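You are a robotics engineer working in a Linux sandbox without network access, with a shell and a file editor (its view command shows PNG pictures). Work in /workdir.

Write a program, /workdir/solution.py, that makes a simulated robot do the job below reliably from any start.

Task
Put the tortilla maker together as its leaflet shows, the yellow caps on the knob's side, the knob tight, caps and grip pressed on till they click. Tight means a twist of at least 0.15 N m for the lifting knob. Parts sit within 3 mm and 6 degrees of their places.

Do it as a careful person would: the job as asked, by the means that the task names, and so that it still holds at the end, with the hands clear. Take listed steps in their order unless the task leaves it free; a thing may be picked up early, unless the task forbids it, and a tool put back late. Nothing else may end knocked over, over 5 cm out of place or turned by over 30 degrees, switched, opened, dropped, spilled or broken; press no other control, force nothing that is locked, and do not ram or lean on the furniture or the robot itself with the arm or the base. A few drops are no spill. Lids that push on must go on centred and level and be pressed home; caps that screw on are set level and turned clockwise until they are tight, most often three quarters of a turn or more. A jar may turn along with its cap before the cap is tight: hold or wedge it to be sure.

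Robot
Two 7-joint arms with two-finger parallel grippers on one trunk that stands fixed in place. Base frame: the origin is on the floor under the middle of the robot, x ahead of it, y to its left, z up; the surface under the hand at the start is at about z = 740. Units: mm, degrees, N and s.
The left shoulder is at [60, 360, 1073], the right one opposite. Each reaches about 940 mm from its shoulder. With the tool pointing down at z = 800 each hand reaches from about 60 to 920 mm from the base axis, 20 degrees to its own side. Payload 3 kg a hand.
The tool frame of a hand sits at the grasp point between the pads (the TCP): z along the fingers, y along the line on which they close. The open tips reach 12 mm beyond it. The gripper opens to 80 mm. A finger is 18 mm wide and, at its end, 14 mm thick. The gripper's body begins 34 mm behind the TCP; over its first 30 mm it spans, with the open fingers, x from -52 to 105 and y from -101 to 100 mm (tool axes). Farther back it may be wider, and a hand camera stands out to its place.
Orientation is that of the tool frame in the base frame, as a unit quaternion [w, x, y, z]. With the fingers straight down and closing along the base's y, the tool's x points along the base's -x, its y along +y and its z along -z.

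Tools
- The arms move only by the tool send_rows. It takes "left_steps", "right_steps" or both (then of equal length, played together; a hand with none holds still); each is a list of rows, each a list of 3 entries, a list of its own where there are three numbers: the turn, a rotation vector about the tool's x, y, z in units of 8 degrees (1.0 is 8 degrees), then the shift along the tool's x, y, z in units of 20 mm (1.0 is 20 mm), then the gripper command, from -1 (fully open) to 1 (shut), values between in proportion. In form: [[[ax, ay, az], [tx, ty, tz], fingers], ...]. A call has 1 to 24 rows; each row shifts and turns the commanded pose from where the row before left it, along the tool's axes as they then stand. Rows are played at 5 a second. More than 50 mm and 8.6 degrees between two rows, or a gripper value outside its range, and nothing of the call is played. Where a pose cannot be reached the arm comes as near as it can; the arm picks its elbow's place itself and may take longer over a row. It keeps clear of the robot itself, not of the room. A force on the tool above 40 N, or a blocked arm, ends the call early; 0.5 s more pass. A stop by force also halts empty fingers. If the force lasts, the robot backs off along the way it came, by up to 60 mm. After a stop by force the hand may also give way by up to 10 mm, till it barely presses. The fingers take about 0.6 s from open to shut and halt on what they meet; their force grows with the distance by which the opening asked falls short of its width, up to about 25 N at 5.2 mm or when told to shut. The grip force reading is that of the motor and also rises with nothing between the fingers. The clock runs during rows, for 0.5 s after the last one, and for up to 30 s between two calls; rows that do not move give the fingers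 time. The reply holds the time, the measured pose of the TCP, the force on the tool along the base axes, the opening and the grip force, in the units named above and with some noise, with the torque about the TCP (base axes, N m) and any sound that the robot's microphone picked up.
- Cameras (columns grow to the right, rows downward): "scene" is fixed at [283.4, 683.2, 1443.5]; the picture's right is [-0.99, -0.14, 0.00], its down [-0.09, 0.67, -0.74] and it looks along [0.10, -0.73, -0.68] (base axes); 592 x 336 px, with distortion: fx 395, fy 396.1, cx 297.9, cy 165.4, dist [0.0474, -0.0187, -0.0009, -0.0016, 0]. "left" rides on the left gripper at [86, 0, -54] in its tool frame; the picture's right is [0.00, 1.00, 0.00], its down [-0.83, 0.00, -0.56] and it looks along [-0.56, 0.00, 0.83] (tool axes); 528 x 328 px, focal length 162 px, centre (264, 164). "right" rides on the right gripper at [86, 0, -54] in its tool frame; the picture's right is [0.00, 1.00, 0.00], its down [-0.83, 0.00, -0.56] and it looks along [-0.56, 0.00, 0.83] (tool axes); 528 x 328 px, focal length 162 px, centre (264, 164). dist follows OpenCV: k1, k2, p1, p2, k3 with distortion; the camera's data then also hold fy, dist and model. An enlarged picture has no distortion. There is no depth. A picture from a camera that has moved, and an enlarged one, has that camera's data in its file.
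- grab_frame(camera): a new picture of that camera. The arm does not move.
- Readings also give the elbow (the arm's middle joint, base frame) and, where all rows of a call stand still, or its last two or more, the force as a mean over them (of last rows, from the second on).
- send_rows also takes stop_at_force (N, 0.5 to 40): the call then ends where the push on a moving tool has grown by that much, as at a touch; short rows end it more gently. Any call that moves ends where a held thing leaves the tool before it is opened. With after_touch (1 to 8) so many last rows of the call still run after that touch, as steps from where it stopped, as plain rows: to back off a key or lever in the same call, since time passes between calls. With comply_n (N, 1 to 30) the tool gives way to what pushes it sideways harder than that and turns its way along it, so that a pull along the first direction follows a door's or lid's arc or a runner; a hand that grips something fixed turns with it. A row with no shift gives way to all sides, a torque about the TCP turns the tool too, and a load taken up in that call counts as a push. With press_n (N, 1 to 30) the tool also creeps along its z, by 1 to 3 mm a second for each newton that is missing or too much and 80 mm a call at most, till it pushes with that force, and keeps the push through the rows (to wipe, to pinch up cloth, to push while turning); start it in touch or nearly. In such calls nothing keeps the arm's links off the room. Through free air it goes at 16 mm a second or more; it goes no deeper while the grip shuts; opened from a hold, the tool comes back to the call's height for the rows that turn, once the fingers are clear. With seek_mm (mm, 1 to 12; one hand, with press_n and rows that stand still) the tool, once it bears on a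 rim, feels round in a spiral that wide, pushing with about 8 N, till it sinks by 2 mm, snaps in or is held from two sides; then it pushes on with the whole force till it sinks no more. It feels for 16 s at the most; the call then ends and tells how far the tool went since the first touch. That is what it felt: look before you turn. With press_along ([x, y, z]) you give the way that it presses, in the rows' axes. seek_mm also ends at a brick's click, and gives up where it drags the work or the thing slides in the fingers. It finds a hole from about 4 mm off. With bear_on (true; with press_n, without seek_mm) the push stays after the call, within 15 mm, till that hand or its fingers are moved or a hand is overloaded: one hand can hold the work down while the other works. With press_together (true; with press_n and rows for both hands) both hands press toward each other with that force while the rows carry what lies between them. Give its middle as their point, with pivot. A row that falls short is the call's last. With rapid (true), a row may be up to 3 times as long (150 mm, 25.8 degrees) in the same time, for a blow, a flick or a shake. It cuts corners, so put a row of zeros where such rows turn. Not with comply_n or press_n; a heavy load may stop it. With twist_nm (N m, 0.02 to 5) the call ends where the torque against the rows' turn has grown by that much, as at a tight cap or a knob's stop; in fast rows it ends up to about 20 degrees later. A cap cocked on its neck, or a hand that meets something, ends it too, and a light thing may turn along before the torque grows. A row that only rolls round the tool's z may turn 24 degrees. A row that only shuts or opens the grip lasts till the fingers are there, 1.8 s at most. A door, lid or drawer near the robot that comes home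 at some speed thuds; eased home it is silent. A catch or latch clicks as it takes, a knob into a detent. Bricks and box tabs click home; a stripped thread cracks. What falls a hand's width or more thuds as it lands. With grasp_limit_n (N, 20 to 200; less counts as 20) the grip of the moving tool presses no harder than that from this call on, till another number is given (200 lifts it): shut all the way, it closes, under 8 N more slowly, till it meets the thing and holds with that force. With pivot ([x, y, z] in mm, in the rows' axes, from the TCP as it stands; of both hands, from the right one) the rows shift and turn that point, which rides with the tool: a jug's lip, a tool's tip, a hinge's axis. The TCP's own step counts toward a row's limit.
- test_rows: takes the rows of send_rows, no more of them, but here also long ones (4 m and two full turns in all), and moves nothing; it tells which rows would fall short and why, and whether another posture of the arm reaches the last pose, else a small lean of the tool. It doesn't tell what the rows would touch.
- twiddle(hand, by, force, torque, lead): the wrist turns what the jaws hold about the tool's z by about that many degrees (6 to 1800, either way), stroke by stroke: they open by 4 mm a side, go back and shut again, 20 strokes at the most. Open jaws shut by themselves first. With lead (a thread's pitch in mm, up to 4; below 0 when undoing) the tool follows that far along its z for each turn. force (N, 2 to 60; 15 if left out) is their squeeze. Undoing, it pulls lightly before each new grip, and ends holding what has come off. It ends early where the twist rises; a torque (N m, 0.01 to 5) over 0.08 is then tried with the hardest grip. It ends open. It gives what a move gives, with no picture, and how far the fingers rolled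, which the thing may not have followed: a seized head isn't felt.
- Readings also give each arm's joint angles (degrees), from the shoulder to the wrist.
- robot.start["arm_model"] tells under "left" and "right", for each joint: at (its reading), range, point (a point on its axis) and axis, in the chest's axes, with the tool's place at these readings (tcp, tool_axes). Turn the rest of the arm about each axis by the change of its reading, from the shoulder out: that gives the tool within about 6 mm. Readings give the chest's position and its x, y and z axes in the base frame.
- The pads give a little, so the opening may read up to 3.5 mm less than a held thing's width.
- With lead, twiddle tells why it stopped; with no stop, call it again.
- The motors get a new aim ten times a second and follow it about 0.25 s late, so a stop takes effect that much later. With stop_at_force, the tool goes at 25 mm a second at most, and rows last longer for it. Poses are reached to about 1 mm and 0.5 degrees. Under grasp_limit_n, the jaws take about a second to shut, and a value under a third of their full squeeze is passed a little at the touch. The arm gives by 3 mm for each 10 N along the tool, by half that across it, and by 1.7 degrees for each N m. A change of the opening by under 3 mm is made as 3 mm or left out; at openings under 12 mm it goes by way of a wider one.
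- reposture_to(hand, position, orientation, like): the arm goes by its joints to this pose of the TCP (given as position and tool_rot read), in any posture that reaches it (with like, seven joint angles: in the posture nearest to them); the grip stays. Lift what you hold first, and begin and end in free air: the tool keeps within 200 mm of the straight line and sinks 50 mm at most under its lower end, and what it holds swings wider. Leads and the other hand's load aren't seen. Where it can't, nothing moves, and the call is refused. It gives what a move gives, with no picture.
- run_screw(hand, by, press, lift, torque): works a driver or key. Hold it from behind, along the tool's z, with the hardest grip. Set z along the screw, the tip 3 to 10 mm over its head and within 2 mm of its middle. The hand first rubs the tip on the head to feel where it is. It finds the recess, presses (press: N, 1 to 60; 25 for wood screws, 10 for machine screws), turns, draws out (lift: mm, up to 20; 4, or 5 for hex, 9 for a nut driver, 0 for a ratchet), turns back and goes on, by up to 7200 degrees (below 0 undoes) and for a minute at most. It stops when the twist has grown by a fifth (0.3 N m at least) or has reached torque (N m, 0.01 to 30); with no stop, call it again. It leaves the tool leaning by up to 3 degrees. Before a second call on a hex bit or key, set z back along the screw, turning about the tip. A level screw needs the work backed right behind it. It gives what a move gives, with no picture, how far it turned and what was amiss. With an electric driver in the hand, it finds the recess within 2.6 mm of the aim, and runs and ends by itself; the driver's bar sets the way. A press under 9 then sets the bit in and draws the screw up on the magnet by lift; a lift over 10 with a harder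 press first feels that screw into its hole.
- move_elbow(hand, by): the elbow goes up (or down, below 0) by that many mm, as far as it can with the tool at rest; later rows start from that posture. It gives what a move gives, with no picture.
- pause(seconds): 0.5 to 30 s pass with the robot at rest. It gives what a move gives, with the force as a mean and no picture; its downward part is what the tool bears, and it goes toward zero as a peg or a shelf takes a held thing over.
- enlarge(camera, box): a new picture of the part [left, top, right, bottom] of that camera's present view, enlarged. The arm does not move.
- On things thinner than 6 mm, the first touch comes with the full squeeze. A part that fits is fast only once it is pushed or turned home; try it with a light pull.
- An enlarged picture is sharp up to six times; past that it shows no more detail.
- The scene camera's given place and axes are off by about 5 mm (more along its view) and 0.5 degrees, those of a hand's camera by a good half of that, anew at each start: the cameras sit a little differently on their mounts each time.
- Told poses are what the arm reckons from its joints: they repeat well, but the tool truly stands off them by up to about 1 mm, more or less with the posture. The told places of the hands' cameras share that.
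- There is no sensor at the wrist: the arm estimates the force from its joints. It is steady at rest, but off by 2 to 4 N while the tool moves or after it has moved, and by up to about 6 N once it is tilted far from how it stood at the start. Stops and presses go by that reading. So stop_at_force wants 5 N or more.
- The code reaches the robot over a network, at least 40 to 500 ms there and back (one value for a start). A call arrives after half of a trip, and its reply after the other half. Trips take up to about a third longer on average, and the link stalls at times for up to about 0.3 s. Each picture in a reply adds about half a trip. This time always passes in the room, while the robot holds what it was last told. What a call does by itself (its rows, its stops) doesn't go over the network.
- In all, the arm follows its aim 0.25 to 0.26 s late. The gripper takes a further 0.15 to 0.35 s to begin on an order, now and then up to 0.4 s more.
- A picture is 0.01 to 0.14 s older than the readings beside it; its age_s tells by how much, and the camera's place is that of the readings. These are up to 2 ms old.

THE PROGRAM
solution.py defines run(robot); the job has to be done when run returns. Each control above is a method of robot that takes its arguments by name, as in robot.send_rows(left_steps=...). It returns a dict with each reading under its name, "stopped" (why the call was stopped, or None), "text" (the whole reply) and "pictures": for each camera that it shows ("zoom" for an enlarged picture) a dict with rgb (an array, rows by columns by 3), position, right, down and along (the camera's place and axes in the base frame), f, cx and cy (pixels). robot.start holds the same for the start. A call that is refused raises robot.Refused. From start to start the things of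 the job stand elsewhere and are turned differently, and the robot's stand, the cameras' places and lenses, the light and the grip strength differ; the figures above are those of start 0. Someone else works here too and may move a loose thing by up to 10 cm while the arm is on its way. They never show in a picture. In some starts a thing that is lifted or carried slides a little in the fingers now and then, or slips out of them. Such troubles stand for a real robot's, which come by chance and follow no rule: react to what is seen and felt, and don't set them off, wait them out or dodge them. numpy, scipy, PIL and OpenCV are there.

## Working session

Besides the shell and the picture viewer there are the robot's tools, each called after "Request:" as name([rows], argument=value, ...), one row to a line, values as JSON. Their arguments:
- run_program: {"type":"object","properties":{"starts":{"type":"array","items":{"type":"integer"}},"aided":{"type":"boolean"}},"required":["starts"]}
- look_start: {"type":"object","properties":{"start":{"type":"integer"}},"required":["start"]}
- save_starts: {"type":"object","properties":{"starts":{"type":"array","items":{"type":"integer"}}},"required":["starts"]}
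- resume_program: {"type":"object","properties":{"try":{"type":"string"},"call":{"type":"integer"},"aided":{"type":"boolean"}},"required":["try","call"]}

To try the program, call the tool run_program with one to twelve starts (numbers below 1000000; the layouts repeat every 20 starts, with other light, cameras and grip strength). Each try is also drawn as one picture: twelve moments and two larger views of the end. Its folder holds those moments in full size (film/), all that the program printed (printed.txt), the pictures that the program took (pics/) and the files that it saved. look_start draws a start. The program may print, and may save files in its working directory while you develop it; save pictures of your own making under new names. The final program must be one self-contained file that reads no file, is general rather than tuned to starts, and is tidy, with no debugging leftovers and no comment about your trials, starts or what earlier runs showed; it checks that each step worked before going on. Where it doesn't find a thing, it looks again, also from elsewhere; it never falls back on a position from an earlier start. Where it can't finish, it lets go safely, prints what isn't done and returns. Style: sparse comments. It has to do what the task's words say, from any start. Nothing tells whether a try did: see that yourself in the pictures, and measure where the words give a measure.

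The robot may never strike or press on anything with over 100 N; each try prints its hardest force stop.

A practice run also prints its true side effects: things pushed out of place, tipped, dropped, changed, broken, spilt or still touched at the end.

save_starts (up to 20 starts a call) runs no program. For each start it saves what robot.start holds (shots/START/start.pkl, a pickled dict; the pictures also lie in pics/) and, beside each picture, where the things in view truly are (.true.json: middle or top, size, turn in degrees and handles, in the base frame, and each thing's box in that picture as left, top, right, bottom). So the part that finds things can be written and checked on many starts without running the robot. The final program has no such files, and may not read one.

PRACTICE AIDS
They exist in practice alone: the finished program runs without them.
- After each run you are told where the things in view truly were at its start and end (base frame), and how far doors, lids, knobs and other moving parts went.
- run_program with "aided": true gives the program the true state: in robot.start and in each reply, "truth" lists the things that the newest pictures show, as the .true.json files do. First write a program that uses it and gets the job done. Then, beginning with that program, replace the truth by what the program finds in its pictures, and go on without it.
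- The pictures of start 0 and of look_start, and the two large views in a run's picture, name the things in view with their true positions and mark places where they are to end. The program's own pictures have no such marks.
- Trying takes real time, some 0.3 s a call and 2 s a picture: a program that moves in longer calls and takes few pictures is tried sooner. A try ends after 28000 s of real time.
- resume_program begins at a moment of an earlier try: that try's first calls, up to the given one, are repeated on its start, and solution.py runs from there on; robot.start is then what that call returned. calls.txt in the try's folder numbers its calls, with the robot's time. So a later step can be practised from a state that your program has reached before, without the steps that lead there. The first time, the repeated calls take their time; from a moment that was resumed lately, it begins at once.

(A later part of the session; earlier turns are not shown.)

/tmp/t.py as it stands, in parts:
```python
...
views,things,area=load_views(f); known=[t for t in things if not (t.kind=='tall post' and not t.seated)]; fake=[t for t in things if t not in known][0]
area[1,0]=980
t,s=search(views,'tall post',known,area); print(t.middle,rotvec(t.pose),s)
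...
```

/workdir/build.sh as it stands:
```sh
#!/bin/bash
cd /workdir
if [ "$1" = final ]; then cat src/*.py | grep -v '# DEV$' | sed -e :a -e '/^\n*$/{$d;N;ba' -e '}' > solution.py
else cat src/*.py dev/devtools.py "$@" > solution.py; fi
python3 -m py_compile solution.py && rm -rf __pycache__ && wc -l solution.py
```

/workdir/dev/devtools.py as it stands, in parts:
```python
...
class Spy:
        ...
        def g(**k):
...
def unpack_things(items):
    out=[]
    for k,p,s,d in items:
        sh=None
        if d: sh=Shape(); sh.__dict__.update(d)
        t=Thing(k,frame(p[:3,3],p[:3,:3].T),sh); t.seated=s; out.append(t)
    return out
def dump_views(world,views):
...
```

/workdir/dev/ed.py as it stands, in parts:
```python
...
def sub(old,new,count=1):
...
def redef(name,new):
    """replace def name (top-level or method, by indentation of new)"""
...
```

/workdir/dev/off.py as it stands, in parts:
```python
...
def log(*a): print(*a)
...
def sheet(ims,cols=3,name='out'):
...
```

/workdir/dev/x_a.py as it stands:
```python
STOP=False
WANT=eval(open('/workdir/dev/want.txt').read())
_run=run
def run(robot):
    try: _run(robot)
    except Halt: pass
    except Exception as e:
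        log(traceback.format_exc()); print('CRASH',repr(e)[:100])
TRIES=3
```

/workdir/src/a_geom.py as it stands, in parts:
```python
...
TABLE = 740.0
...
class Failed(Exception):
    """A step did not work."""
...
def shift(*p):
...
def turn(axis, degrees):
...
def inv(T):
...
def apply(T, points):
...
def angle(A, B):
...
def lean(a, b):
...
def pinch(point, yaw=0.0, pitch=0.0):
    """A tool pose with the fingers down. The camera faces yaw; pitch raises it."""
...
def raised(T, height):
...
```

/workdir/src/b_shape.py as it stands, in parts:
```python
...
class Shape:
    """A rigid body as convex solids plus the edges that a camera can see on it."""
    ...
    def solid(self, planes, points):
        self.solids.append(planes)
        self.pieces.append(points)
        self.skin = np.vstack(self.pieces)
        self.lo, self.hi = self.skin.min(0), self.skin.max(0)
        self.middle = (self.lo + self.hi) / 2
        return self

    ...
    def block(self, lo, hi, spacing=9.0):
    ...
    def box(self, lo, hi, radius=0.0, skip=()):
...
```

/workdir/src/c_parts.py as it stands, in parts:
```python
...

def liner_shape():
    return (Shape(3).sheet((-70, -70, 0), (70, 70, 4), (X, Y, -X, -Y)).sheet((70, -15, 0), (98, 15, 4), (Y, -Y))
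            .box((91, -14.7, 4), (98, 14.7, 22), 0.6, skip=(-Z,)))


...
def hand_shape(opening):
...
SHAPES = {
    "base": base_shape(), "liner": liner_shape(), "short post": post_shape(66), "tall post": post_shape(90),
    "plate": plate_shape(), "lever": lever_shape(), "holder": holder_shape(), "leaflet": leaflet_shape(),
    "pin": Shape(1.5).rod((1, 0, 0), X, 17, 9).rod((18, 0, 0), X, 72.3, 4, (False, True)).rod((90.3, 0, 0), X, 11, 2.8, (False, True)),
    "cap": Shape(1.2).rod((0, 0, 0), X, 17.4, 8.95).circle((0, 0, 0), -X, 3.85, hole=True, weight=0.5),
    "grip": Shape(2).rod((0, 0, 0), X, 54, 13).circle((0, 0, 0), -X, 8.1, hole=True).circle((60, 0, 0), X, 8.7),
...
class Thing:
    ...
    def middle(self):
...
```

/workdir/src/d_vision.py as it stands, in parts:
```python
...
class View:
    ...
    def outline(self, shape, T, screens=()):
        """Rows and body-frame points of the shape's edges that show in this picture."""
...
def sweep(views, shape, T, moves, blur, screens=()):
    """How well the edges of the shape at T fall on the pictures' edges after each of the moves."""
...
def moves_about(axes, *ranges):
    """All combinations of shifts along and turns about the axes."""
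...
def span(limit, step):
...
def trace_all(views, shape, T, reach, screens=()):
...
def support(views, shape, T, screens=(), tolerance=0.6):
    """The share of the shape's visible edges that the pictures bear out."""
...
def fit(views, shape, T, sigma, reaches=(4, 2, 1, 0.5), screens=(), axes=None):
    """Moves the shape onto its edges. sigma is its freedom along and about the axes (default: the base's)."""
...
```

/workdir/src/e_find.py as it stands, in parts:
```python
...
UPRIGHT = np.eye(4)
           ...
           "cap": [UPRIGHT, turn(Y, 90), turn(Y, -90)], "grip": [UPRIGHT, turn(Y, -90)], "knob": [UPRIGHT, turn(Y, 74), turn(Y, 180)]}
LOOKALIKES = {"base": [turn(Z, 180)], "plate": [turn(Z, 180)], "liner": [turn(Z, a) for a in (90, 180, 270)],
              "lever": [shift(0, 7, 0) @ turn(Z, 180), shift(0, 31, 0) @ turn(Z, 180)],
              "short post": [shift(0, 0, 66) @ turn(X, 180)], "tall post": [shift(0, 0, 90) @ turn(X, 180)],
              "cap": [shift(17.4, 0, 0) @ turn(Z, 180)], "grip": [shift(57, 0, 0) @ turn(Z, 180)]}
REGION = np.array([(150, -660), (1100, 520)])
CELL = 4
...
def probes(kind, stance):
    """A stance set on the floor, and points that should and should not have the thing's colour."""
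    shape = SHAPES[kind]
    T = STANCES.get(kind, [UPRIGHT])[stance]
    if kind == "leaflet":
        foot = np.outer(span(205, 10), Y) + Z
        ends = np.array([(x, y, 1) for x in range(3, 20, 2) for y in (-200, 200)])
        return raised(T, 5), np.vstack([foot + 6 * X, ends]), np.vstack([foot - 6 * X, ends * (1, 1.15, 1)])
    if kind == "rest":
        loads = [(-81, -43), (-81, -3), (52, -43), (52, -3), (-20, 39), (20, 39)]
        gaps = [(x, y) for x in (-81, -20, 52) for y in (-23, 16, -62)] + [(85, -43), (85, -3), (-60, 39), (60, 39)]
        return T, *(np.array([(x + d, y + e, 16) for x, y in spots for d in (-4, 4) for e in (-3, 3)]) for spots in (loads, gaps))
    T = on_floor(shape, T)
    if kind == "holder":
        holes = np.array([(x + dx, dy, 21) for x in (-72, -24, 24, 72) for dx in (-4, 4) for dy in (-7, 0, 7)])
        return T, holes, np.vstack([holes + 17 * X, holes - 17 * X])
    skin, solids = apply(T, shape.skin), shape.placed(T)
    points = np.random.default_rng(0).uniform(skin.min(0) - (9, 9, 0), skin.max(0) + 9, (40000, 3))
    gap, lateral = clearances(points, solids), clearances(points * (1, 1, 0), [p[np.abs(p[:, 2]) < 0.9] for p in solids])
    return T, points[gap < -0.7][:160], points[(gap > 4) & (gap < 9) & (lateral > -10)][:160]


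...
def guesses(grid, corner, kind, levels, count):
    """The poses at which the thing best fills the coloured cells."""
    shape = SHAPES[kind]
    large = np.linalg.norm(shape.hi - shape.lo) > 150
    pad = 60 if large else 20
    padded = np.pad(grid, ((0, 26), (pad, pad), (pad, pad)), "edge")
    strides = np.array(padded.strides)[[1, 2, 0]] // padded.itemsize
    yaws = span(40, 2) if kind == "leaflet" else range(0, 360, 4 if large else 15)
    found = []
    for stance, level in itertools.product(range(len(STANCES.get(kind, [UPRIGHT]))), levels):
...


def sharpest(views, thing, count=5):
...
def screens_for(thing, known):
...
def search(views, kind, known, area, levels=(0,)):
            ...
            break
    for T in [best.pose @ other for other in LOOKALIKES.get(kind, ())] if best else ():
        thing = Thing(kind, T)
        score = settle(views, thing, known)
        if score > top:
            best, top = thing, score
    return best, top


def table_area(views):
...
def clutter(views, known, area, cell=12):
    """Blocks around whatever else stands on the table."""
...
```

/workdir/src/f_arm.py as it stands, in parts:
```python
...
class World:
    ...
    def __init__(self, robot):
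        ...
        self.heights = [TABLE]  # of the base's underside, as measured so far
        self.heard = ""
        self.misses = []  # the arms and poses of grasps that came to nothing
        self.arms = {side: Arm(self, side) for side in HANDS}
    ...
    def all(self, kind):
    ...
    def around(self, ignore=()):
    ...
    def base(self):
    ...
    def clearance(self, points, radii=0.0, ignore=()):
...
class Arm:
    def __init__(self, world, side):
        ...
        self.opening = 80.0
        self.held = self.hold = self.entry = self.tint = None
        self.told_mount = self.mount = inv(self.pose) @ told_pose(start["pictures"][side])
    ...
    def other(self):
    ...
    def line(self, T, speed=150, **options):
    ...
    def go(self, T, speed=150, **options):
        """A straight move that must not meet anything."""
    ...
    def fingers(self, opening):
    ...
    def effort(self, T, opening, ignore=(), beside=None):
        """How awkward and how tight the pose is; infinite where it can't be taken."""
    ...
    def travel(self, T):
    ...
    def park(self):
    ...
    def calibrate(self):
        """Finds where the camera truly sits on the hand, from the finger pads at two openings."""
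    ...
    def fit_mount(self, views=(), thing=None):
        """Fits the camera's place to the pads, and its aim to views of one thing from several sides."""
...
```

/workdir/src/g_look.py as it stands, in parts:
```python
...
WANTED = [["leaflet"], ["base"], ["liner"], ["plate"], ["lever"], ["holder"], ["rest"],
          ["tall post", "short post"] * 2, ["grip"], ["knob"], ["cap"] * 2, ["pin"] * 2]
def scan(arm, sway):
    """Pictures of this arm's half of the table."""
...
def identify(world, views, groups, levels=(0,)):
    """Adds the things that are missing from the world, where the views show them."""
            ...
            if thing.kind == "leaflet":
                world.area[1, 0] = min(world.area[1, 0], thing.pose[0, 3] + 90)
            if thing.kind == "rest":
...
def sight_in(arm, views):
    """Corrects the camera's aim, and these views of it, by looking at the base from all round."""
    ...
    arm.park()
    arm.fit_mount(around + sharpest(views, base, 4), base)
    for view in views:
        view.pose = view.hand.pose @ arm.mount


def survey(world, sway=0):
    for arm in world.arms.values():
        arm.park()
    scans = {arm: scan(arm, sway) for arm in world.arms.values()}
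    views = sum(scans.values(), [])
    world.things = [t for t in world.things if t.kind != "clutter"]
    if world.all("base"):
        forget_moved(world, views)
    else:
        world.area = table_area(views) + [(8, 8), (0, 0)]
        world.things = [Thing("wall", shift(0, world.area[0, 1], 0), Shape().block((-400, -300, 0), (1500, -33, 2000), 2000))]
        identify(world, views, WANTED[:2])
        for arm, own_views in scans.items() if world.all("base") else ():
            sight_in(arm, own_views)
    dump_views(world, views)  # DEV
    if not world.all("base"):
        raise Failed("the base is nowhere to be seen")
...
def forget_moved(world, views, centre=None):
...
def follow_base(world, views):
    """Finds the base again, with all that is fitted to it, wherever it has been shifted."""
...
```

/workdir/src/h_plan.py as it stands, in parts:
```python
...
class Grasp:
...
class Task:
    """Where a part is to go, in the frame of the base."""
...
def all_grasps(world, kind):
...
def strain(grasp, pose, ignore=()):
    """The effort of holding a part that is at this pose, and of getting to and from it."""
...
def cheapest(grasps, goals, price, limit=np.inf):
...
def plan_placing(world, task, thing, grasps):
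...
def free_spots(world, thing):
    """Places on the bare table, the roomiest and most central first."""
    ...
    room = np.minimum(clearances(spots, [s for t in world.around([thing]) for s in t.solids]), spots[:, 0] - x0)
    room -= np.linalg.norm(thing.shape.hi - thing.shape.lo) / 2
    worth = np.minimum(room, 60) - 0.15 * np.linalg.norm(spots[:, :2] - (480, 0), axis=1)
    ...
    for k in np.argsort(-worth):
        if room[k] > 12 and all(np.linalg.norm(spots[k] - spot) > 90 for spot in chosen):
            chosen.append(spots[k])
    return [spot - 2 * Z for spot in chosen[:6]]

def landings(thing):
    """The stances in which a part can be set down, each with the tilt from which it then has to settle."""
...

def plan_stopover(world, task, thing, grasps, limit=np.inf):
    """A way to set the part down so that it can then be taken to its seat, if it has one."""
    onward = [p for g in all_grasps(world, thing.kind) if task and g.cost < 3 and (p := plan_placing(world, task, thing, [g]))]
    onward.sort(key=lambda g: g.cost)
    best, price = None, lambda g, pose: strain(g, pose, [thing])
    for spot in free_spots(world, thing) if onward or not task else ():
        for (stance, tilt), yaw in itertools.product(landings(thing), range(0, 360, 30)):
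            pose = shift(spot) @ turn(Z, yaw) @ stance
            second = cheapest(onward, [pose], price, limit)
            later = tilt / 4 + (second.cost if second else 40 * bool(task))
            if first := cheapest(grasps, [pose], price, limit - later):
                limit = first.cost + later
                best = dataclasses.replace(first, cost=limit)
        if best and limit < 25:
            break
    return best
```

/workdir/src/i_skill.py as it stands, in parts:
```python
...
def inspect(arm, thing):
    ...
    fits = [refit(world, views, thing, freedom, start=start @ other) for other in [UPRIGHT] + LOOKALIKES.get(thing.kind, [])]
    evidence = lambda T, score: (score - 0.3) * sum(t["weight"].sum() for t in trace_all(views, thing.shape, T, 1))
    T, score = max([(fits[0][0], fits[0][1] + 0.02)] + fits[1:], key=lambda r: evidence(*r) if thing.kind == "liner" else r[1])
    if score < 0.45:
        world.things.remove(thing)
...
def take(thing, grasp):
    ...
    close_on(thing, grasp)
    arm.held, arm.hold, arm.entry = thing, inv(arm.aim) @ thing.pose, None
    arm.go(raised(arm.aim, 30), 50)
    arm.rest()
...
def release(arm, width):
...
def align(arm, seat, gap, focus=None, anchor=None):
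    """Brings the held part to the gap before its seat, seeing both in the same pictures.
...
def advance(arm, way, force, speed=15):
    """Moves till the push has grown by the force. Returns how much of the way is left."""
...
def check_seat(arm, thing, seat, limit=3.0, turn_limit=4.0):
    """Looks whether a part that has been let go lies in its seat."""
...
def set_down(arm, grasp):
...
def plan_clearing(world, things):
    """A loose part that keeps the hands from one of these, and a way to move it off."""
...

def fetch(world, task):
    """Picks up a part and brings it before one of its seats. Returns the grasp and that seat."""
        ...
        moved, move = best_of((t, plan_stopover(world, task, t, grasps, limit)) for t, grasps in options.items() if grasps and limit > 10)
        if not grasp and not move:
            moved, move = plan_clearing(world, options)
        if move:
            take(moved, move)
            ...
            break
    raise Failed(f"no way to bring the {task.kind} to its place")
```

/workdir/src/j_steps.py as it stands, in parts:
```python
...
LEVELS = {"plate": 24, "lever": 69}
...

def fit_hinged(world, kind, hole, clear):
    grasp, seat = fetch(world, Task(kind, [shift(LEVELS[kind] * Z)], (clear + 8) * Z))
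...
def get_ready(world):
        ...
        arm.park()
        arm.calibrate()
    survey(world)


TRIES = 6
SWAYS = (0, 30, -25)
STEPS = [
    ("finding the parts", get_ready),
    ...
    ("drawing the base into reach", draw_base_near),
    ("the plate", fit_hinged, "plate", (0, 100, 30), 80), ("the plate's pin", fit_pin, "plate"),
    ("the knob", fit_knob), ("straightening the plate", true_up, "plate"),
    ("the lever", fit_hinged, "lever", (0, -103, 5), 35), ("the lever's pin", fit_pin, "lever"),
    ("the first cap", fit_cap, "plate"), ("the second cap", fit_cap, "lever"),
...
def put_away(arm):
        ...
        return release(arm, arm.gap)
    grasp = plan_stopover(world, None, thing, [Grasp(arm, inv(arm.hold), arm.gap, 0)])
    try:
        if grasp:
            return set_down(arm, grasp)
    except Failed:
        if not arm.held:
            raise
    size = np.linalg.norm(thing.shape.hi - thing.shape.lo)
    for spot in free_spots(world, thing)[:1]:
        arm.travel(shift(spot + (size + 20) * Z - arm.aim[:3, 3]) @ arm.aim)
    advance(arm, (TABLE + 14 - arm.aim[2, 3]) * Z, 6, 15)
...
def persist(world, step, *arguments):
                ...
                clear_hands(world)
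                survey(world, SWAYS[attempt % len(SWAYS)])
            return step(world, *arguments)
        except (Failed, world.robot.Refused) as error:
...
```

View /workdir/view/out.png

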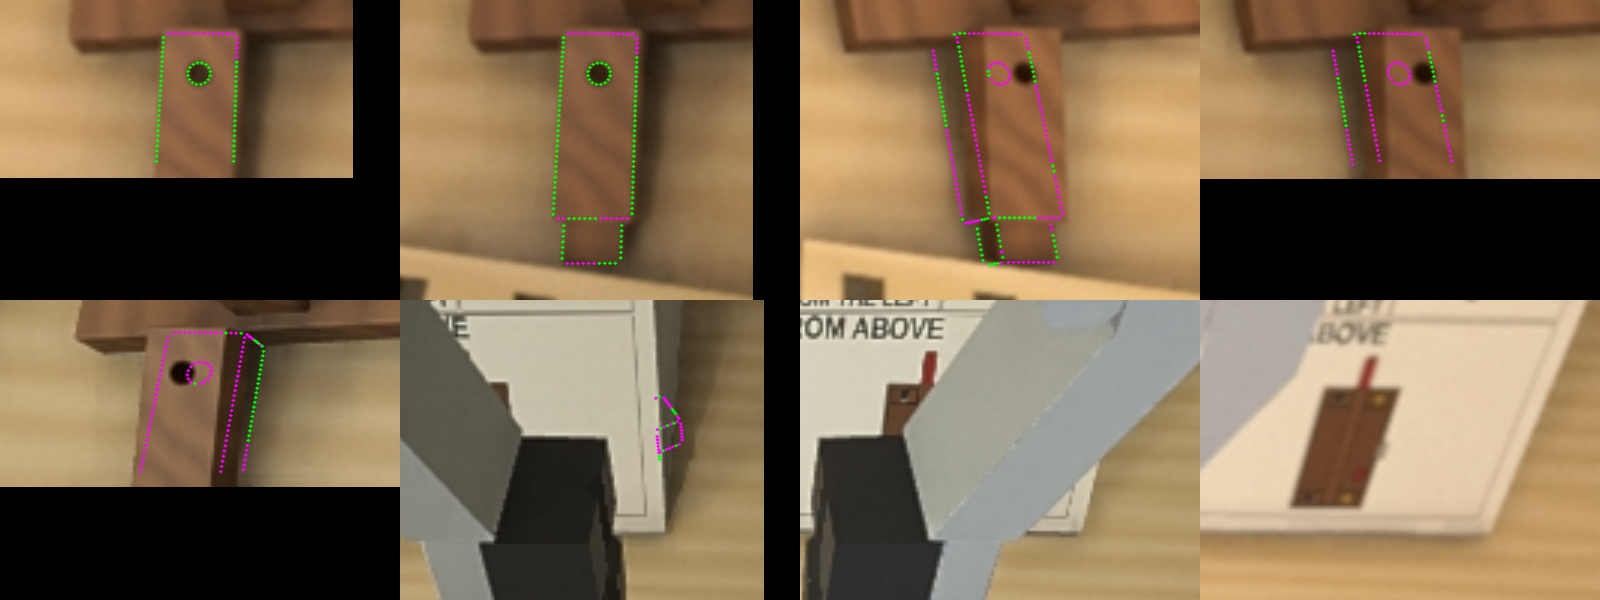

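```bash
cd /workdir && cat > /tmp/e.py <<'E'
from ed import *
redef('liner_shape','''
def notch_shape():
    """What tells the base's two long sides apart: the notch's walls, and the unbroken rim across from them."""
    shape = Shape(2).line((-71, -13, 22.5), (-71, 13, 22.5), Z, Z)
    return shape.line((73, 16, 22.5), (83, 16, 22.5), Z, Z).line((73, -16, 22.5), (83, -16, 22.5), Z, Z)


def liner_shape():
    return (Shape(3).sheet((-69.3, -69.3, 0), (69.3, 69.3, 3.8), (X, Y, -X, -Y)).sheet((69.3, -14.8, 0), (98, 14.8, 3.8), (Y, -Y))
            .box((91, -14.5, 3.8), (98, 14.5, 21.7), 0.6, skip=(-Z,)))
''')
sub('LOOKALIKES = {"base": [turn(Z, 180)], "plate"','LOOKALIKES = {"plate"')
redef('settle','''
def credit(views, shape, T, score, known):
    """The score of a pose, less where little of the thing would show or where it would lie inside another."""
    points, screens = apply(T, shape.skin), [s for t in known for s in t.solids]
    room = min([t.clearance(points) for t in known if t.kind in SHAPES] + [points[:, 2].min() - TABLE])
    shown = sum(len(view.outline(shape, T, screens)[0]) for view in views) / len(shape.edges)
    return score * min(1, shown / 0.4) * (room > -6)


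def settle(views, thing, known):
    """Takes a rough pose to the best one near it. Returns how well that is borne out."""
    views, screens, shape = sharpest(views, thing), screens_for(thing, known), thing.shape
    slide = span(15, 3) if shape.is_large else span(6, 2)
    moves = moves_about(shift(thing.middle), slide, slide, 0, 0, 0, span(2, 2) if shape.is_large else span(14, 7))
    T = moves[np.argmax(sweep(views, shape, thing.pose, moves, 1.5, screens))] @ thing.pose
    results = [fit(views, shape, T, (6, 6, 0, 0, 0, 6), (4, 2, 1.2), screens)]
    if results[0][1] < 0.85 and thing.kind not in FIXTURES:
        T, score = fit(views, shape, T, FREE, (6, 4, 3, 2, 1.2), screens)
        results.append((T, score - 0.04))
    thing.pose, score = max([(T, credit(views, shape, T, score, known)) for T, score in results], key=lambda r: r[1])
    return score


def tip_up(views, thing, known):
    """Like settle, for a thing that leans on another."""
    views, screens, shape, points = sharpest(views, thing), screens_for(thing, known), thing.shape, thing.points[::3]
    tilts = span(28, 4) if shape.is_large else span(42, 7)
    moves = moves_about(shift(thing.middle), span(8, 4), span(8, 4), 0, tilts, tilts, 0)
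    moves[:, 2, 3] = points[:, 2].min() - (moves[:, 2, :3] @ points.T).min(1)
    best = moves[np.argsort(-sweep(views, shape, thing.pose, moves, 2, screens))[:4]]
    results = [fit(views, shape, move @ thing.pose, FREE, (6, 4, 3, 2, 1.2), screens) for move in best]
    thing.pose, score = max([(T, credit(views, shape, T, score, known)) for T, score in results], key=lambda r: r[1])
    return score - 0.04
''')
sub('''    for T in [best.pose @ other for other in LOOKALIKES.get(kind, ())] if best else ():
        thing = Thing(kind, T)
        score = settle(views, thing, known)
        if score > top:
            best, top = thing, score
''','''    poses = [best.pose @ other for other in LOOKALIKES.get(kind, []) + [UPRIGHT]] if best else []
    for refine in (settle, tip_up):
        for thing in [Thing(kind, T) for T in poses if refine is settle or top < 0.72 and kind not in FIXTURES]:
            score = refine(views, thing, known)
            if score > top:
                best, top = thing, score
''')
sub('''    large = np.linalg.norm(shape.hi - shape.lo) > 150
    pad =''','''    large = shape.is_large
    pad =''')
sub('''    shape = SHAPES[kind]
    large = shape.is_large
''','''    large = SHAPES[kind].is_large
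''')
sub('''        self.middle = (self.lo + self.hi) / 2
''','''        self.middle, self.size = (self.lo + self.hi) / 2, np.linalg.norm(self.hi - self.lo)
        self.is_large = self.size > 150
''')
sub('room -= np.linalg.norm(thing.shape.hi - thing.shape.lo) / 2','room -= thing.shape.size / 2')
sub('''REGION = ''','''FIXTURES = ("base", "rest", "holder", "leaflet")
FREE = (6, 6, 6, 10, 10, 10)
REGION = ''')
sub('world.area[1, 0] = min(world.area[1, 0], thing.pose[0, 3] + 90)','world.area[1, 0] = min(1020, thing.pose[0, 3] + 90)')
sub('''    arm.fit_mount(around + sharpest(views, base, 4), base)
    for view in views:
        view.pose = view.hand.pose @ arm.mount
''','''    arm.fit_mount(around + sharpest(views, base, 4), base)
    for view in views + around:
        view.pose = view.hand.pose @ arm.mount
    return around


def find_base(world, scans):
    views = sum(scans.values(), [])
    world.area = table_area(views) + [(8, 8), (0, 0)]
    world.things = [Thing("wall", shift(0, world.area[0, 1], 0), Shape().block((-400, -300, 0), (1500, -33, 2000), 2000))]
    identify(world, views, WANTED[:2])
    if not world.all("base"):
        raise Failed("the base is nowhere to be seen")
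    views = [view for arm, own_views in scans.items() for view in sight_in(arm, own_views)]
    follow_base(world, views)
    sides = [support(views, notch_shape(), world.base.pose @ turn(Z, a), tolerance=1.5) for a in (0, 180)]
    log("notch", sides)  # DEV
    if abs(sides[0] - sides[1]) < 0.2:
        raise Failed("the base's notch is nowhere to be seen")
    world.base.pose = world.base.pose @ turn(Z, 180 * np.argmax(sides))
''')
redef('survey','''
def survey(world, sway=0, afresh=False):
    """Looks over the whole table and brings what is known of it up to date."""
    for arm in world.arms.values():
        arm.park()
    scans = {arm: scan(arm, sway) for arm in world.arms.values()}
    views = sum(scans.values(), [])
    world.things = [t for t in world.things if t.kind != "clutter"]
    if afresh:
        find_base(world, scans)
    dump_views(world, views)  # DEV
    forget_moved(world, views)
    follow_base(world, views)
    identify(world, views, WANTED)
    identify(world, views, WANTED, (6, 22, 44))
    world.things += clutter(views, world.around(), world.area)
    missing = [kind for group in WANTED[1:] for kind in group if len(world.all(kind)) < group.count(kind)]
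    if missing:
        raise Failed(f"the {missing[0]} is nowhere to be seen")
''')
sub('''        arm.calibrate()
    survey(world)''','''        arm.calibrate()
    survey(world, afresh=True)''')
sub('def survey(world, sway=0, afresh=False):','def survey(world, afresh=False):')
sub('''    scans = {arm: scan(arm, sway) for arm in world.arms.values()}
    views = sum(scans.values(), [])
    world.things''','''    sway = next(world.sways)
    scans = {arm: scan(arm, sway) for arm in world.arms.values()}
    views = sum(scans.values(), [])
    world.things''')
sub('''        self.heard = ""
        self.misses''','''        self.sways = itertools.cycle((0, 30, -25))  # each survey looks from other places
        self.heard = ""
        self.misses''')
sub('SWAYS = (0, 30, -25)\n','')
sub('TRIES = 6','TRIES = 10')
sub('''                survey(world, SWAYS[attempt % len(SWAYS)])
''','''            if attempt and step is not get_ready:
                survey(world)
''')
sub('''    evidence = lambda T, score: (score - 0.3) * sum(t["weight"].sum() for t in trace_all(views, thing.shape, T, 1))
    T, score = max([(fits[0][0], fits[0][1] + 0.02)] + fits[1:], key=lambda r: evidence(*r) if thing.kind == "liner" else r[1])
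''','''    shown = lambda T: thing.shape.edges[views[0].outline(thing.shape, T, screens_for(thing, world.things))[0], 14].sum()
    T, score = max([(fits[0][0], fits[0][1] + 0.03)] + fits[1:], key=lambda r: (r[1] - 0.4) * shown(r[0]))
    log("inspect", thing.kind, [(round(s, 2), round(shown(U))) for U, s in fits], T[:3, 3] - thing.pose[:3, 3], angle(T, thing.pose))  # DEV
''')
redef('fit_hinged','''
def fit_plate(world):
    """The plate only just fits between the posts, so it passes the tall ones at a distance and the short ones leaning on the tall."""
    grasp, seat = fetch(world, Task("plate", [shift(LEVELS["plate"] * Z)], 90 * Z))
    arm, thing = grasp.arm, grasp.arm.held
    align(arm, seat, 84 * Z, (0, 100, 30))
    for aside, drop in ((4.5, 22), (-6.5, 22), (1.6, 34)):
        arm.go(shift(aside * world.base.pose[:3, 1]) @ arm.aim, 10)
        if advance(arm, -drop * Z, 8, 20) > 4:
            raise Failed("the plate does not go between the posts")
    advance(arm, -7.5 * Z, 8, 10)
    release(arm, grasp.width)
    check_seat(arm, thing, seat, 6, 2)


def fit_lever(world):
    grasp, seat = fetch(world, Task("lever", [shift(LEVELS["lever"] * Z)], 43 * Z))
    arm, thing = grasp.arm, grasp.arm.held
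    align(arm, seat, 35 * Z, (0, -103, 5))
    advance(arm, -29 * Z, 8, 25)
    advance(arm, -7.5 * Z, 8, 10)
    release(arm, grasp.width)
    check_seat(arm, thing, seat, 6, 2)
''')
sub('fit_hinged, "plate", (0, 100, 30), 80)','fit_plate)')
sub('fit_hinged, "lever", (0, -103, 5), 35)','fit_lever)')
sub('''def fetch(world, task):''','''def rake(world, thing):
    """Draws a low part that the fingers can't get around into the open, under the tips of the shut fingers."""
    points, others = thing.points, world.around([thing])
    top = np.r_[thing.middle[:2], points[np.linalg.norm((points - thing.middle)[:, :2], axis=1) < 20, 2].max()]
    room = lambda way: min([t.clearance(points + way + 3 * Z) for t in others] + [((points + way)[:, :2] - world.area[0]).min()])
    ways = [length * turn(Z, a)[:3, 0] for length in (15, 30, 45, 70) for a in range(0, 360, 15)]
    ways = [way for way in ways if min(room(share * way) for share in (0.25, 0.5, 0.75, 1)) > min(room(0), 2) - 2]
    way = max(ways, key=lambda way: min(room(way), 32) - np.linalg.norm(way) / 10, default=0 * X)
    cost = lambda arm, T: sum(arm.effort(shift(step) @ T, 0, [thing]) for step in (0 * Z, 40 * Z, way))
    arm, T = min(((arm, pinch(top + 11 * Z, yaw)) for arm in world.arms.values() for yaw in range(0, 360, 15)), key=lambda o: cost(*o))
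    log("rake", thing.kind, top, way, room(0), room(way), arm.side, cost(arm, T))  # DEV
    if way.any() and np.isfinite(cost(arm, T)):
        arm.other.park()
        arm.fingers(0)
        arm.travel(raised(T, 20))
        advance(arm, -24 * Z, 6, 10)
        arm.line(shift(way - 1.2 * Z) @ arm.aim, 20, stop_at_force=14)
        arm.go(raised(arm.aim, 45), 60)


def fetch(world, task):''')
sub('''        if not grasp and not move:
            moved, move = plan_clearing(world, options)
''','''        if not grasp and not move:
            moved, move = plan_clearing(world, [t for t in options if np.ptp(t.points[:, 2]) > 42 or t.shape.is_large])
''')
sub('''    raise Failed(f"no way to bring the {task.kind} to its place")''','''    for thing, grasps in options.items():
        if not grasps and np.ptp(thing.points[:, 2]) < 50:
            rake(world, thing)
        world.things.remove(thing)
    raise Failed(f"no way to bring the {task.kind} to its place")''')
redef('plan_stopover','''
def plan_stopover(world, task, thing, grasps, limit=np.inf):
    """A way to set the part down so that it can then be taken to its seat, or at least be stood up."""
    every, stances = list(all_grasps(world, thing.kind)), landings(thing)
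    onward = sorted((p for g in every if task and g.cost < 3 and (p := plan_placing(world, task, thing, [g]))), key=lambda g: g.cost)
    righting = [dataclasses.replace(g, cost=40) for g in every[2::3] if lean(g.tool[:3, 2], -Z) > 38
                and lean(g.tool[:3, 2], -Z) < 63 and apply(stances[0][0] @ g.tool, hand_shape(30).skin)[:, 2].min() > 0]
    best, price = None, lambda g, pose: strain(g, pose, [thing])
    for spot in free_spots(world, thing) if onward or not task else ():
        for (stance, tilt), yaw in itertools.product(stances, range(0, 360, 30)):
            pose = shift(spot) @ turn(Z, yaw) @ stance
            second = cheapest(onward + righting, [pose], price, limit) if task else None
            later = tilt / 4 + (second.cost if second else 80 * bool(task))
            if first := cheapest(grasps, [pose], price, limit - later):
                limit = first.cost + later
                best = dataclasses.replace(first, cost=limit)
        if best and limit < 25:
            break
    return best
''')
sub('chosen[:6]','chosen[:10]')
sub('''    arm.held, arm.hold, arm.entry = thing, inv(arm.aim) @ thing.pose, None
''','''    arm.held, arm.hold, arm.entry, arm.origin = thing, inv(arm.aim) @ thing.pose, None, thing.pose
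''')
sub('self.held = self.hold = self.entry = self.tint = None','self.held = self.hold = self.origin = self.entry = self.tint = None')
sub('''    grasp = plan_stopover(world, None, thing, [Grasp(arm, inv(arm.hold), arm.gap, 0)])
    try:
        if grasp:
            return set_down(arm, grasp)
''','''    grasp = Grasp(arm, inv(arm.hold), arm.gap, 0, goal=arm.origin)
    try:
        return set_down(arm, plan_stopover(world, None, thing, [grasp]) or grasp)
''')
sub('''    size = np.linalg.norm(thing.shape.hi - thing.shape.lo)
    for spot''','''    for spot''')
sub('(size + 20) * Z','(thing.shape.size + 20) * Z')
sub("if d: sh=Shape(); sh.__dict__.update(d)","if d: sh=Shape(); sh.__dict__.update(d); sh.size=np.linalg.norm(sh.hi-sh.lo); sh.is_large=True")
E
PYTHONPATH=dev python3 /tmp/e.py; sed -i 's/^area\[1,0\]=980/area[1,0]=1090/' /tmp/t.py; time python3 /tmp/t.py; sed -i 's/^TRIES=3/TRIES=5/' dev/x_a.py; ./build.sh dev/x_a.py; for s in 40 44 49 52; do echo == $s; grep -E "check |twist|FAILED|REFUSED|true_up" runs/035_start$s/log.txt | cut -d']' -f2- | cut -c1-90 | paste - - ; done | head -60
```

```text
[683.26 136.37 757.66] [ 1.62 74.49 -0.76] 0.8937245626506994
2270 solution.py
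== 40
 check liner 0.90 [ 0.25  1.36 -0.65] [-0.77  0.56 -0.09]	 check short post 0.95 [-0.12  0.09 -0.09] [ 0.47 -0.22  0.23]
 check short post 0.97 [-0.7   0.01 -1.  ] [0.1  0.26 0.16]	 check tall post 0.98 [ 1.54 -0.05 -1.  ] [ 0.11 -0.61  0.04]
 check tall post 0.95 [-0.9   0.22 -0.57] [ 0.02  0.21 -0.21]	 check plate 0.90 [-0.01  0.34 -0.97] [ 0.03  0.29 -0.26]
 true_up plate 0.63 [ 0.17 -0.86  0.  ] [-0.47 -1.09 -0.  ]	 true_up plate 0.65 [-0.33 -0.39  0.  ] [-0.07 -0.3   0.  ]
 check pin 0.96 [-0.82 -0.07 -0.48] [ 0.    0.37 -0.01]	 REFUSED reposture_to it found no way there; nothing moved
 twist 6.11 6.32 [0.06 0.18 0.31] 0.36 0.03	 check knob 0.89 [-1.75 -1.14  0.38] [-0.15  0.13  1.5 ]
 true_up plate 0.85 [ 1.93 -0.72  0.  ] [-1.32 -1.84  0.  ]	 true_up plate 0.83 [-0.48 -0.07  0.  ] [-0.73 -0.16  0.  ]
 check lever 0.92 [ 0.08  0.23 -0.38] [-0.09  0.12 -0.37]	 true_up lever 0.85 [-0.57  0.72  0.  ] [0.78 0.71 0.  ]
 true_up lever 0.88 [-0.06  0.6   0.  ] [0.61 0.6  0.  ]	 true_up lever 0.92 [-0.41 -0.71  0.  ] [-0.55 -0.71  0.  ]
 true_up lever 0.86 [-0.23  0.42  0.  ] [1.14 0.42 0.  ]	 true_up lever 0.93 [ 0.03 -0.3   0.  ] [ 0.64 -0.3   0.  ]
 check pin 0.94 [-0.18 -0.45  0.04] [-0.05 -0.4  -0.56]	 true_up lever 0.84 [-0.43  1.26  0.  ] [-0.78  1.26  0.  ]
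 true_up lever 0.78 [0.49 1.12 0.  ] [0.78 1.12 0.  ]	 true_up lever 0.89 [-0.94  0.6   0.  ] [-0.28  0.6   0.  ]
 true_up lever 0.89 [-0.24 -0.19  0.  ] [-0.1  -0.19  0.  ]	
== 44
 check liner 0.97 [-0.22 -0.12 -0.71] [-0.1   0.1   0.18]	 check short post 0.99 [-0.51  0.05 -0.57] [-0.13 -0.33 -0.19]
 check short post 0.94 [-0.82  0.22 -0.65] [ 0.1   0.13 -0.13]	 check tall post 0.96 [ 0.2  -0.06  0.3 ] [-0.61 -0.03 -0.01]
 check tall post 0.95 [-0.51  0.25 -0.68] [-0.05 -0.41 -0.38]	 check plate 0.94 [ 0.61  0.27 -0.58] [-0.15  0.12 -0.35]
 true_up plate 0.70 [ 0.78 -0.72 -0.  ] [ 0.12 -0.95  0.  ]	 true_up plate 0.70 [-0.09  0.31  0.  ] [-1.05 -0.04 -0.  ]
 check pin 0.97 [-0.9   0.11  0.04] [0.05 0.25 0.04]	 FAILED Failed('something has been moved') 
 twist 6.11 6.17 [0.02 0.03 0.3 ] 0.27 0.06	 check knob 0.95 [-1.09  0.65  0.79] [-0.11 -0.01  0.32]
 true_up plate 0.88 [0.38 0.06 0.  ] [-1.64 -0.65  0.  ]	 true_up plate 0.96 [0.02 0.39 0.  ] [-0.37  0.25  0.  ]
 check lever 0.97 [ 0.7   1.38 -0.76] [-0.62 -0.08 -0.26]	 true_up lever 0.96 [0.38 0.34 0.  ] [-0.28  0.33  0.  ]
 check pin 0.97 [-2.2  -0.2   0.89] [ 0.43 -0.53  0.36]	 true_up lever 0.94 [0.91 1.31 0.  ] [1.44 1.31 0.  ]
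 true_up lever 0.96 [-0.67  0.99  0.  ] [1.59 0.98 0.  ]	 true_up lever 0.98 [0.12 0.68 0.  ] [2.11 0.67 0.  ]
 true_up lever 0.94 [ 0.55 -0.88  0.  ] [ 2.4  -0.88  0.  ]	 true_up lever 0.99 [-0.32 -0.07  0.  ] [ 0.71 -0.07  0.  ]
== 49
 check liner 0.85 [ 0.08  0.49 -0.14] [ 0.01 -0.15 -0.  ]	 check short post 0.95 [0.2  0.45 0.52] [ 0.6   0.07 -0.05]
 check short post 0.97 [ 0.37 -0.66 -0.76] [ 0.68  0.39 -0.01]	 check tall post 0.99 [-0.49 -0.25 -0.76] [ 0.04 -0.21 -0.42]
 check tall post 0.96 [ 1.52  0.3  -0.45] [-0.04  0.94  0.11]	 check plate 0.96 [-0.05 -0.88 -0.72] [ 0.25  0.08 -0.65]
 true_up plate 0.87 [ 0.75 -0.09  0.  ] [ 0.47 -0.19 -0.  ]	 check pin 0.98 [-2.35  0.16  1.18] [ 0.14 -0.84  0.6 ]
 twist 5.81 7.03 [0.03 0.17 0.25] 0.42 -0.05	 check knob 0.90 [-1.52 -1.08  0.55] [ 0.11 -0.02  1.03]
 true_up plate 0.84 [ 1.96 -0.71  0.  ] [-1.55 -1.92  0.  ]	 true_up plate 0.85 [-0.14  0.21  0.  ] [-1.45 -0.25  0.  ]
 true_up plate 0.89 [ 0.95 -0.32  0.  ] [ 0.21 -0.58  0.  ]	 check lever 0.99 [ 0.64  1.71 -0.49] [-1.02  0.3  -0.18]
 true_up lever 0.99 [ 0.41 -0.46  0.  ] [ 0.61 -0.46  0.  ]	 check pin 0.97 [-1.55 -0.36  1.5 ] [-0.07 -0.86 -0.36]
 true_up lever 0.98 [0.97 0.02 0.  ] [2.06 0.02 0.  ]	 true_up lever 0.97 [1.38 0.14 0.  ] [-1.46  0.13  0.  ]
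 true_up lever 0.99 [0.53 0.09 0.  ] [0.65 0.09 0.  ]	
== 52
 check liner 0.98 [ 0.09  0.09 -0.68] [-0.08  0.11  0.1 ]	 check short post 0.99 [-0.72  0.04 -1.32] [0.22 0.53 0.28]
 check short post 0.94 [-0.31  0.18 -0.08] [-0.24 -0.28  0.14]	 check tall post 0.96 [-0.13  0.05  0.29] [-0.54 -0.    0.23]
 check tall post 0.97 [ 0.49  0.55 -0.61] [0.34 0.2  0.02]	 check plate 0.93 [ 0.12  0.26 -0.74] [-0.11  0.29  0.19]
 true_up plate 0.82 [-0.49 -0.58 -0.  ] [-0.29 -0.51  0.  ]	 true_up plate 0.74 [ 0.14 -0.55  0.  ] [ 0.15 -0.54 -0.  ]
 true_up plate 0.78 [-0.67  0.12 -0.  ] [-0.61  0.14  0.  ]	 check pin 0.97 [ 0.32  0.3  -0.77] [0.26 0.19 0.27]
 FAILED Failed('the knob lies differently') 	 twist 6.11 6.42 [0.06 0.   0.21] 0.30 -0.03
 check knob 0.94 [ 0.42 -0.94  0.6 ] [-0.17  0.07  0.75]	 true_up plate 0.89 [ 2.26 -1.19  0.  ] [ 0.23 -1.9   0.  ]
 true_up plate 0.88 [ 0.31 -0.24  0.  ] [ 0.4  -0.21  0.  ]	 check lever 0.96 [ 0.56  1.74 -0.58] [-0.81 -0.09 -0.13]
 true_up lever 0.91 [0.07 0.07 0.  ] [2.51 0.06 0.  ]	 true_up lever 0.91 [-0.85 -0.51  0.  ] [ 0.15 -0.51  0.  ]
 true_up lever 0.96 [-0.11 -0.11  0.  ] [ 1.37 -0.12  0.  ]	 true_up lever 0.93 [ 0.52 -0.15  0.  ] [ 0.67 -0.15  0.  ]
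 check pin 0.97 [-1.19 -0.33  0.55] [-0.16  0.28  0.23]	 true_up lever 0.93 [1.45 1.88 0.  ] [0.88 1.88 0.  ]
 true_up lever 0.95 [0.33 0.29 0.  ] [-0.8   0.29  0.  ]	
real	0m4.468s
user	0m5.192s
sys	0m0.192s
```

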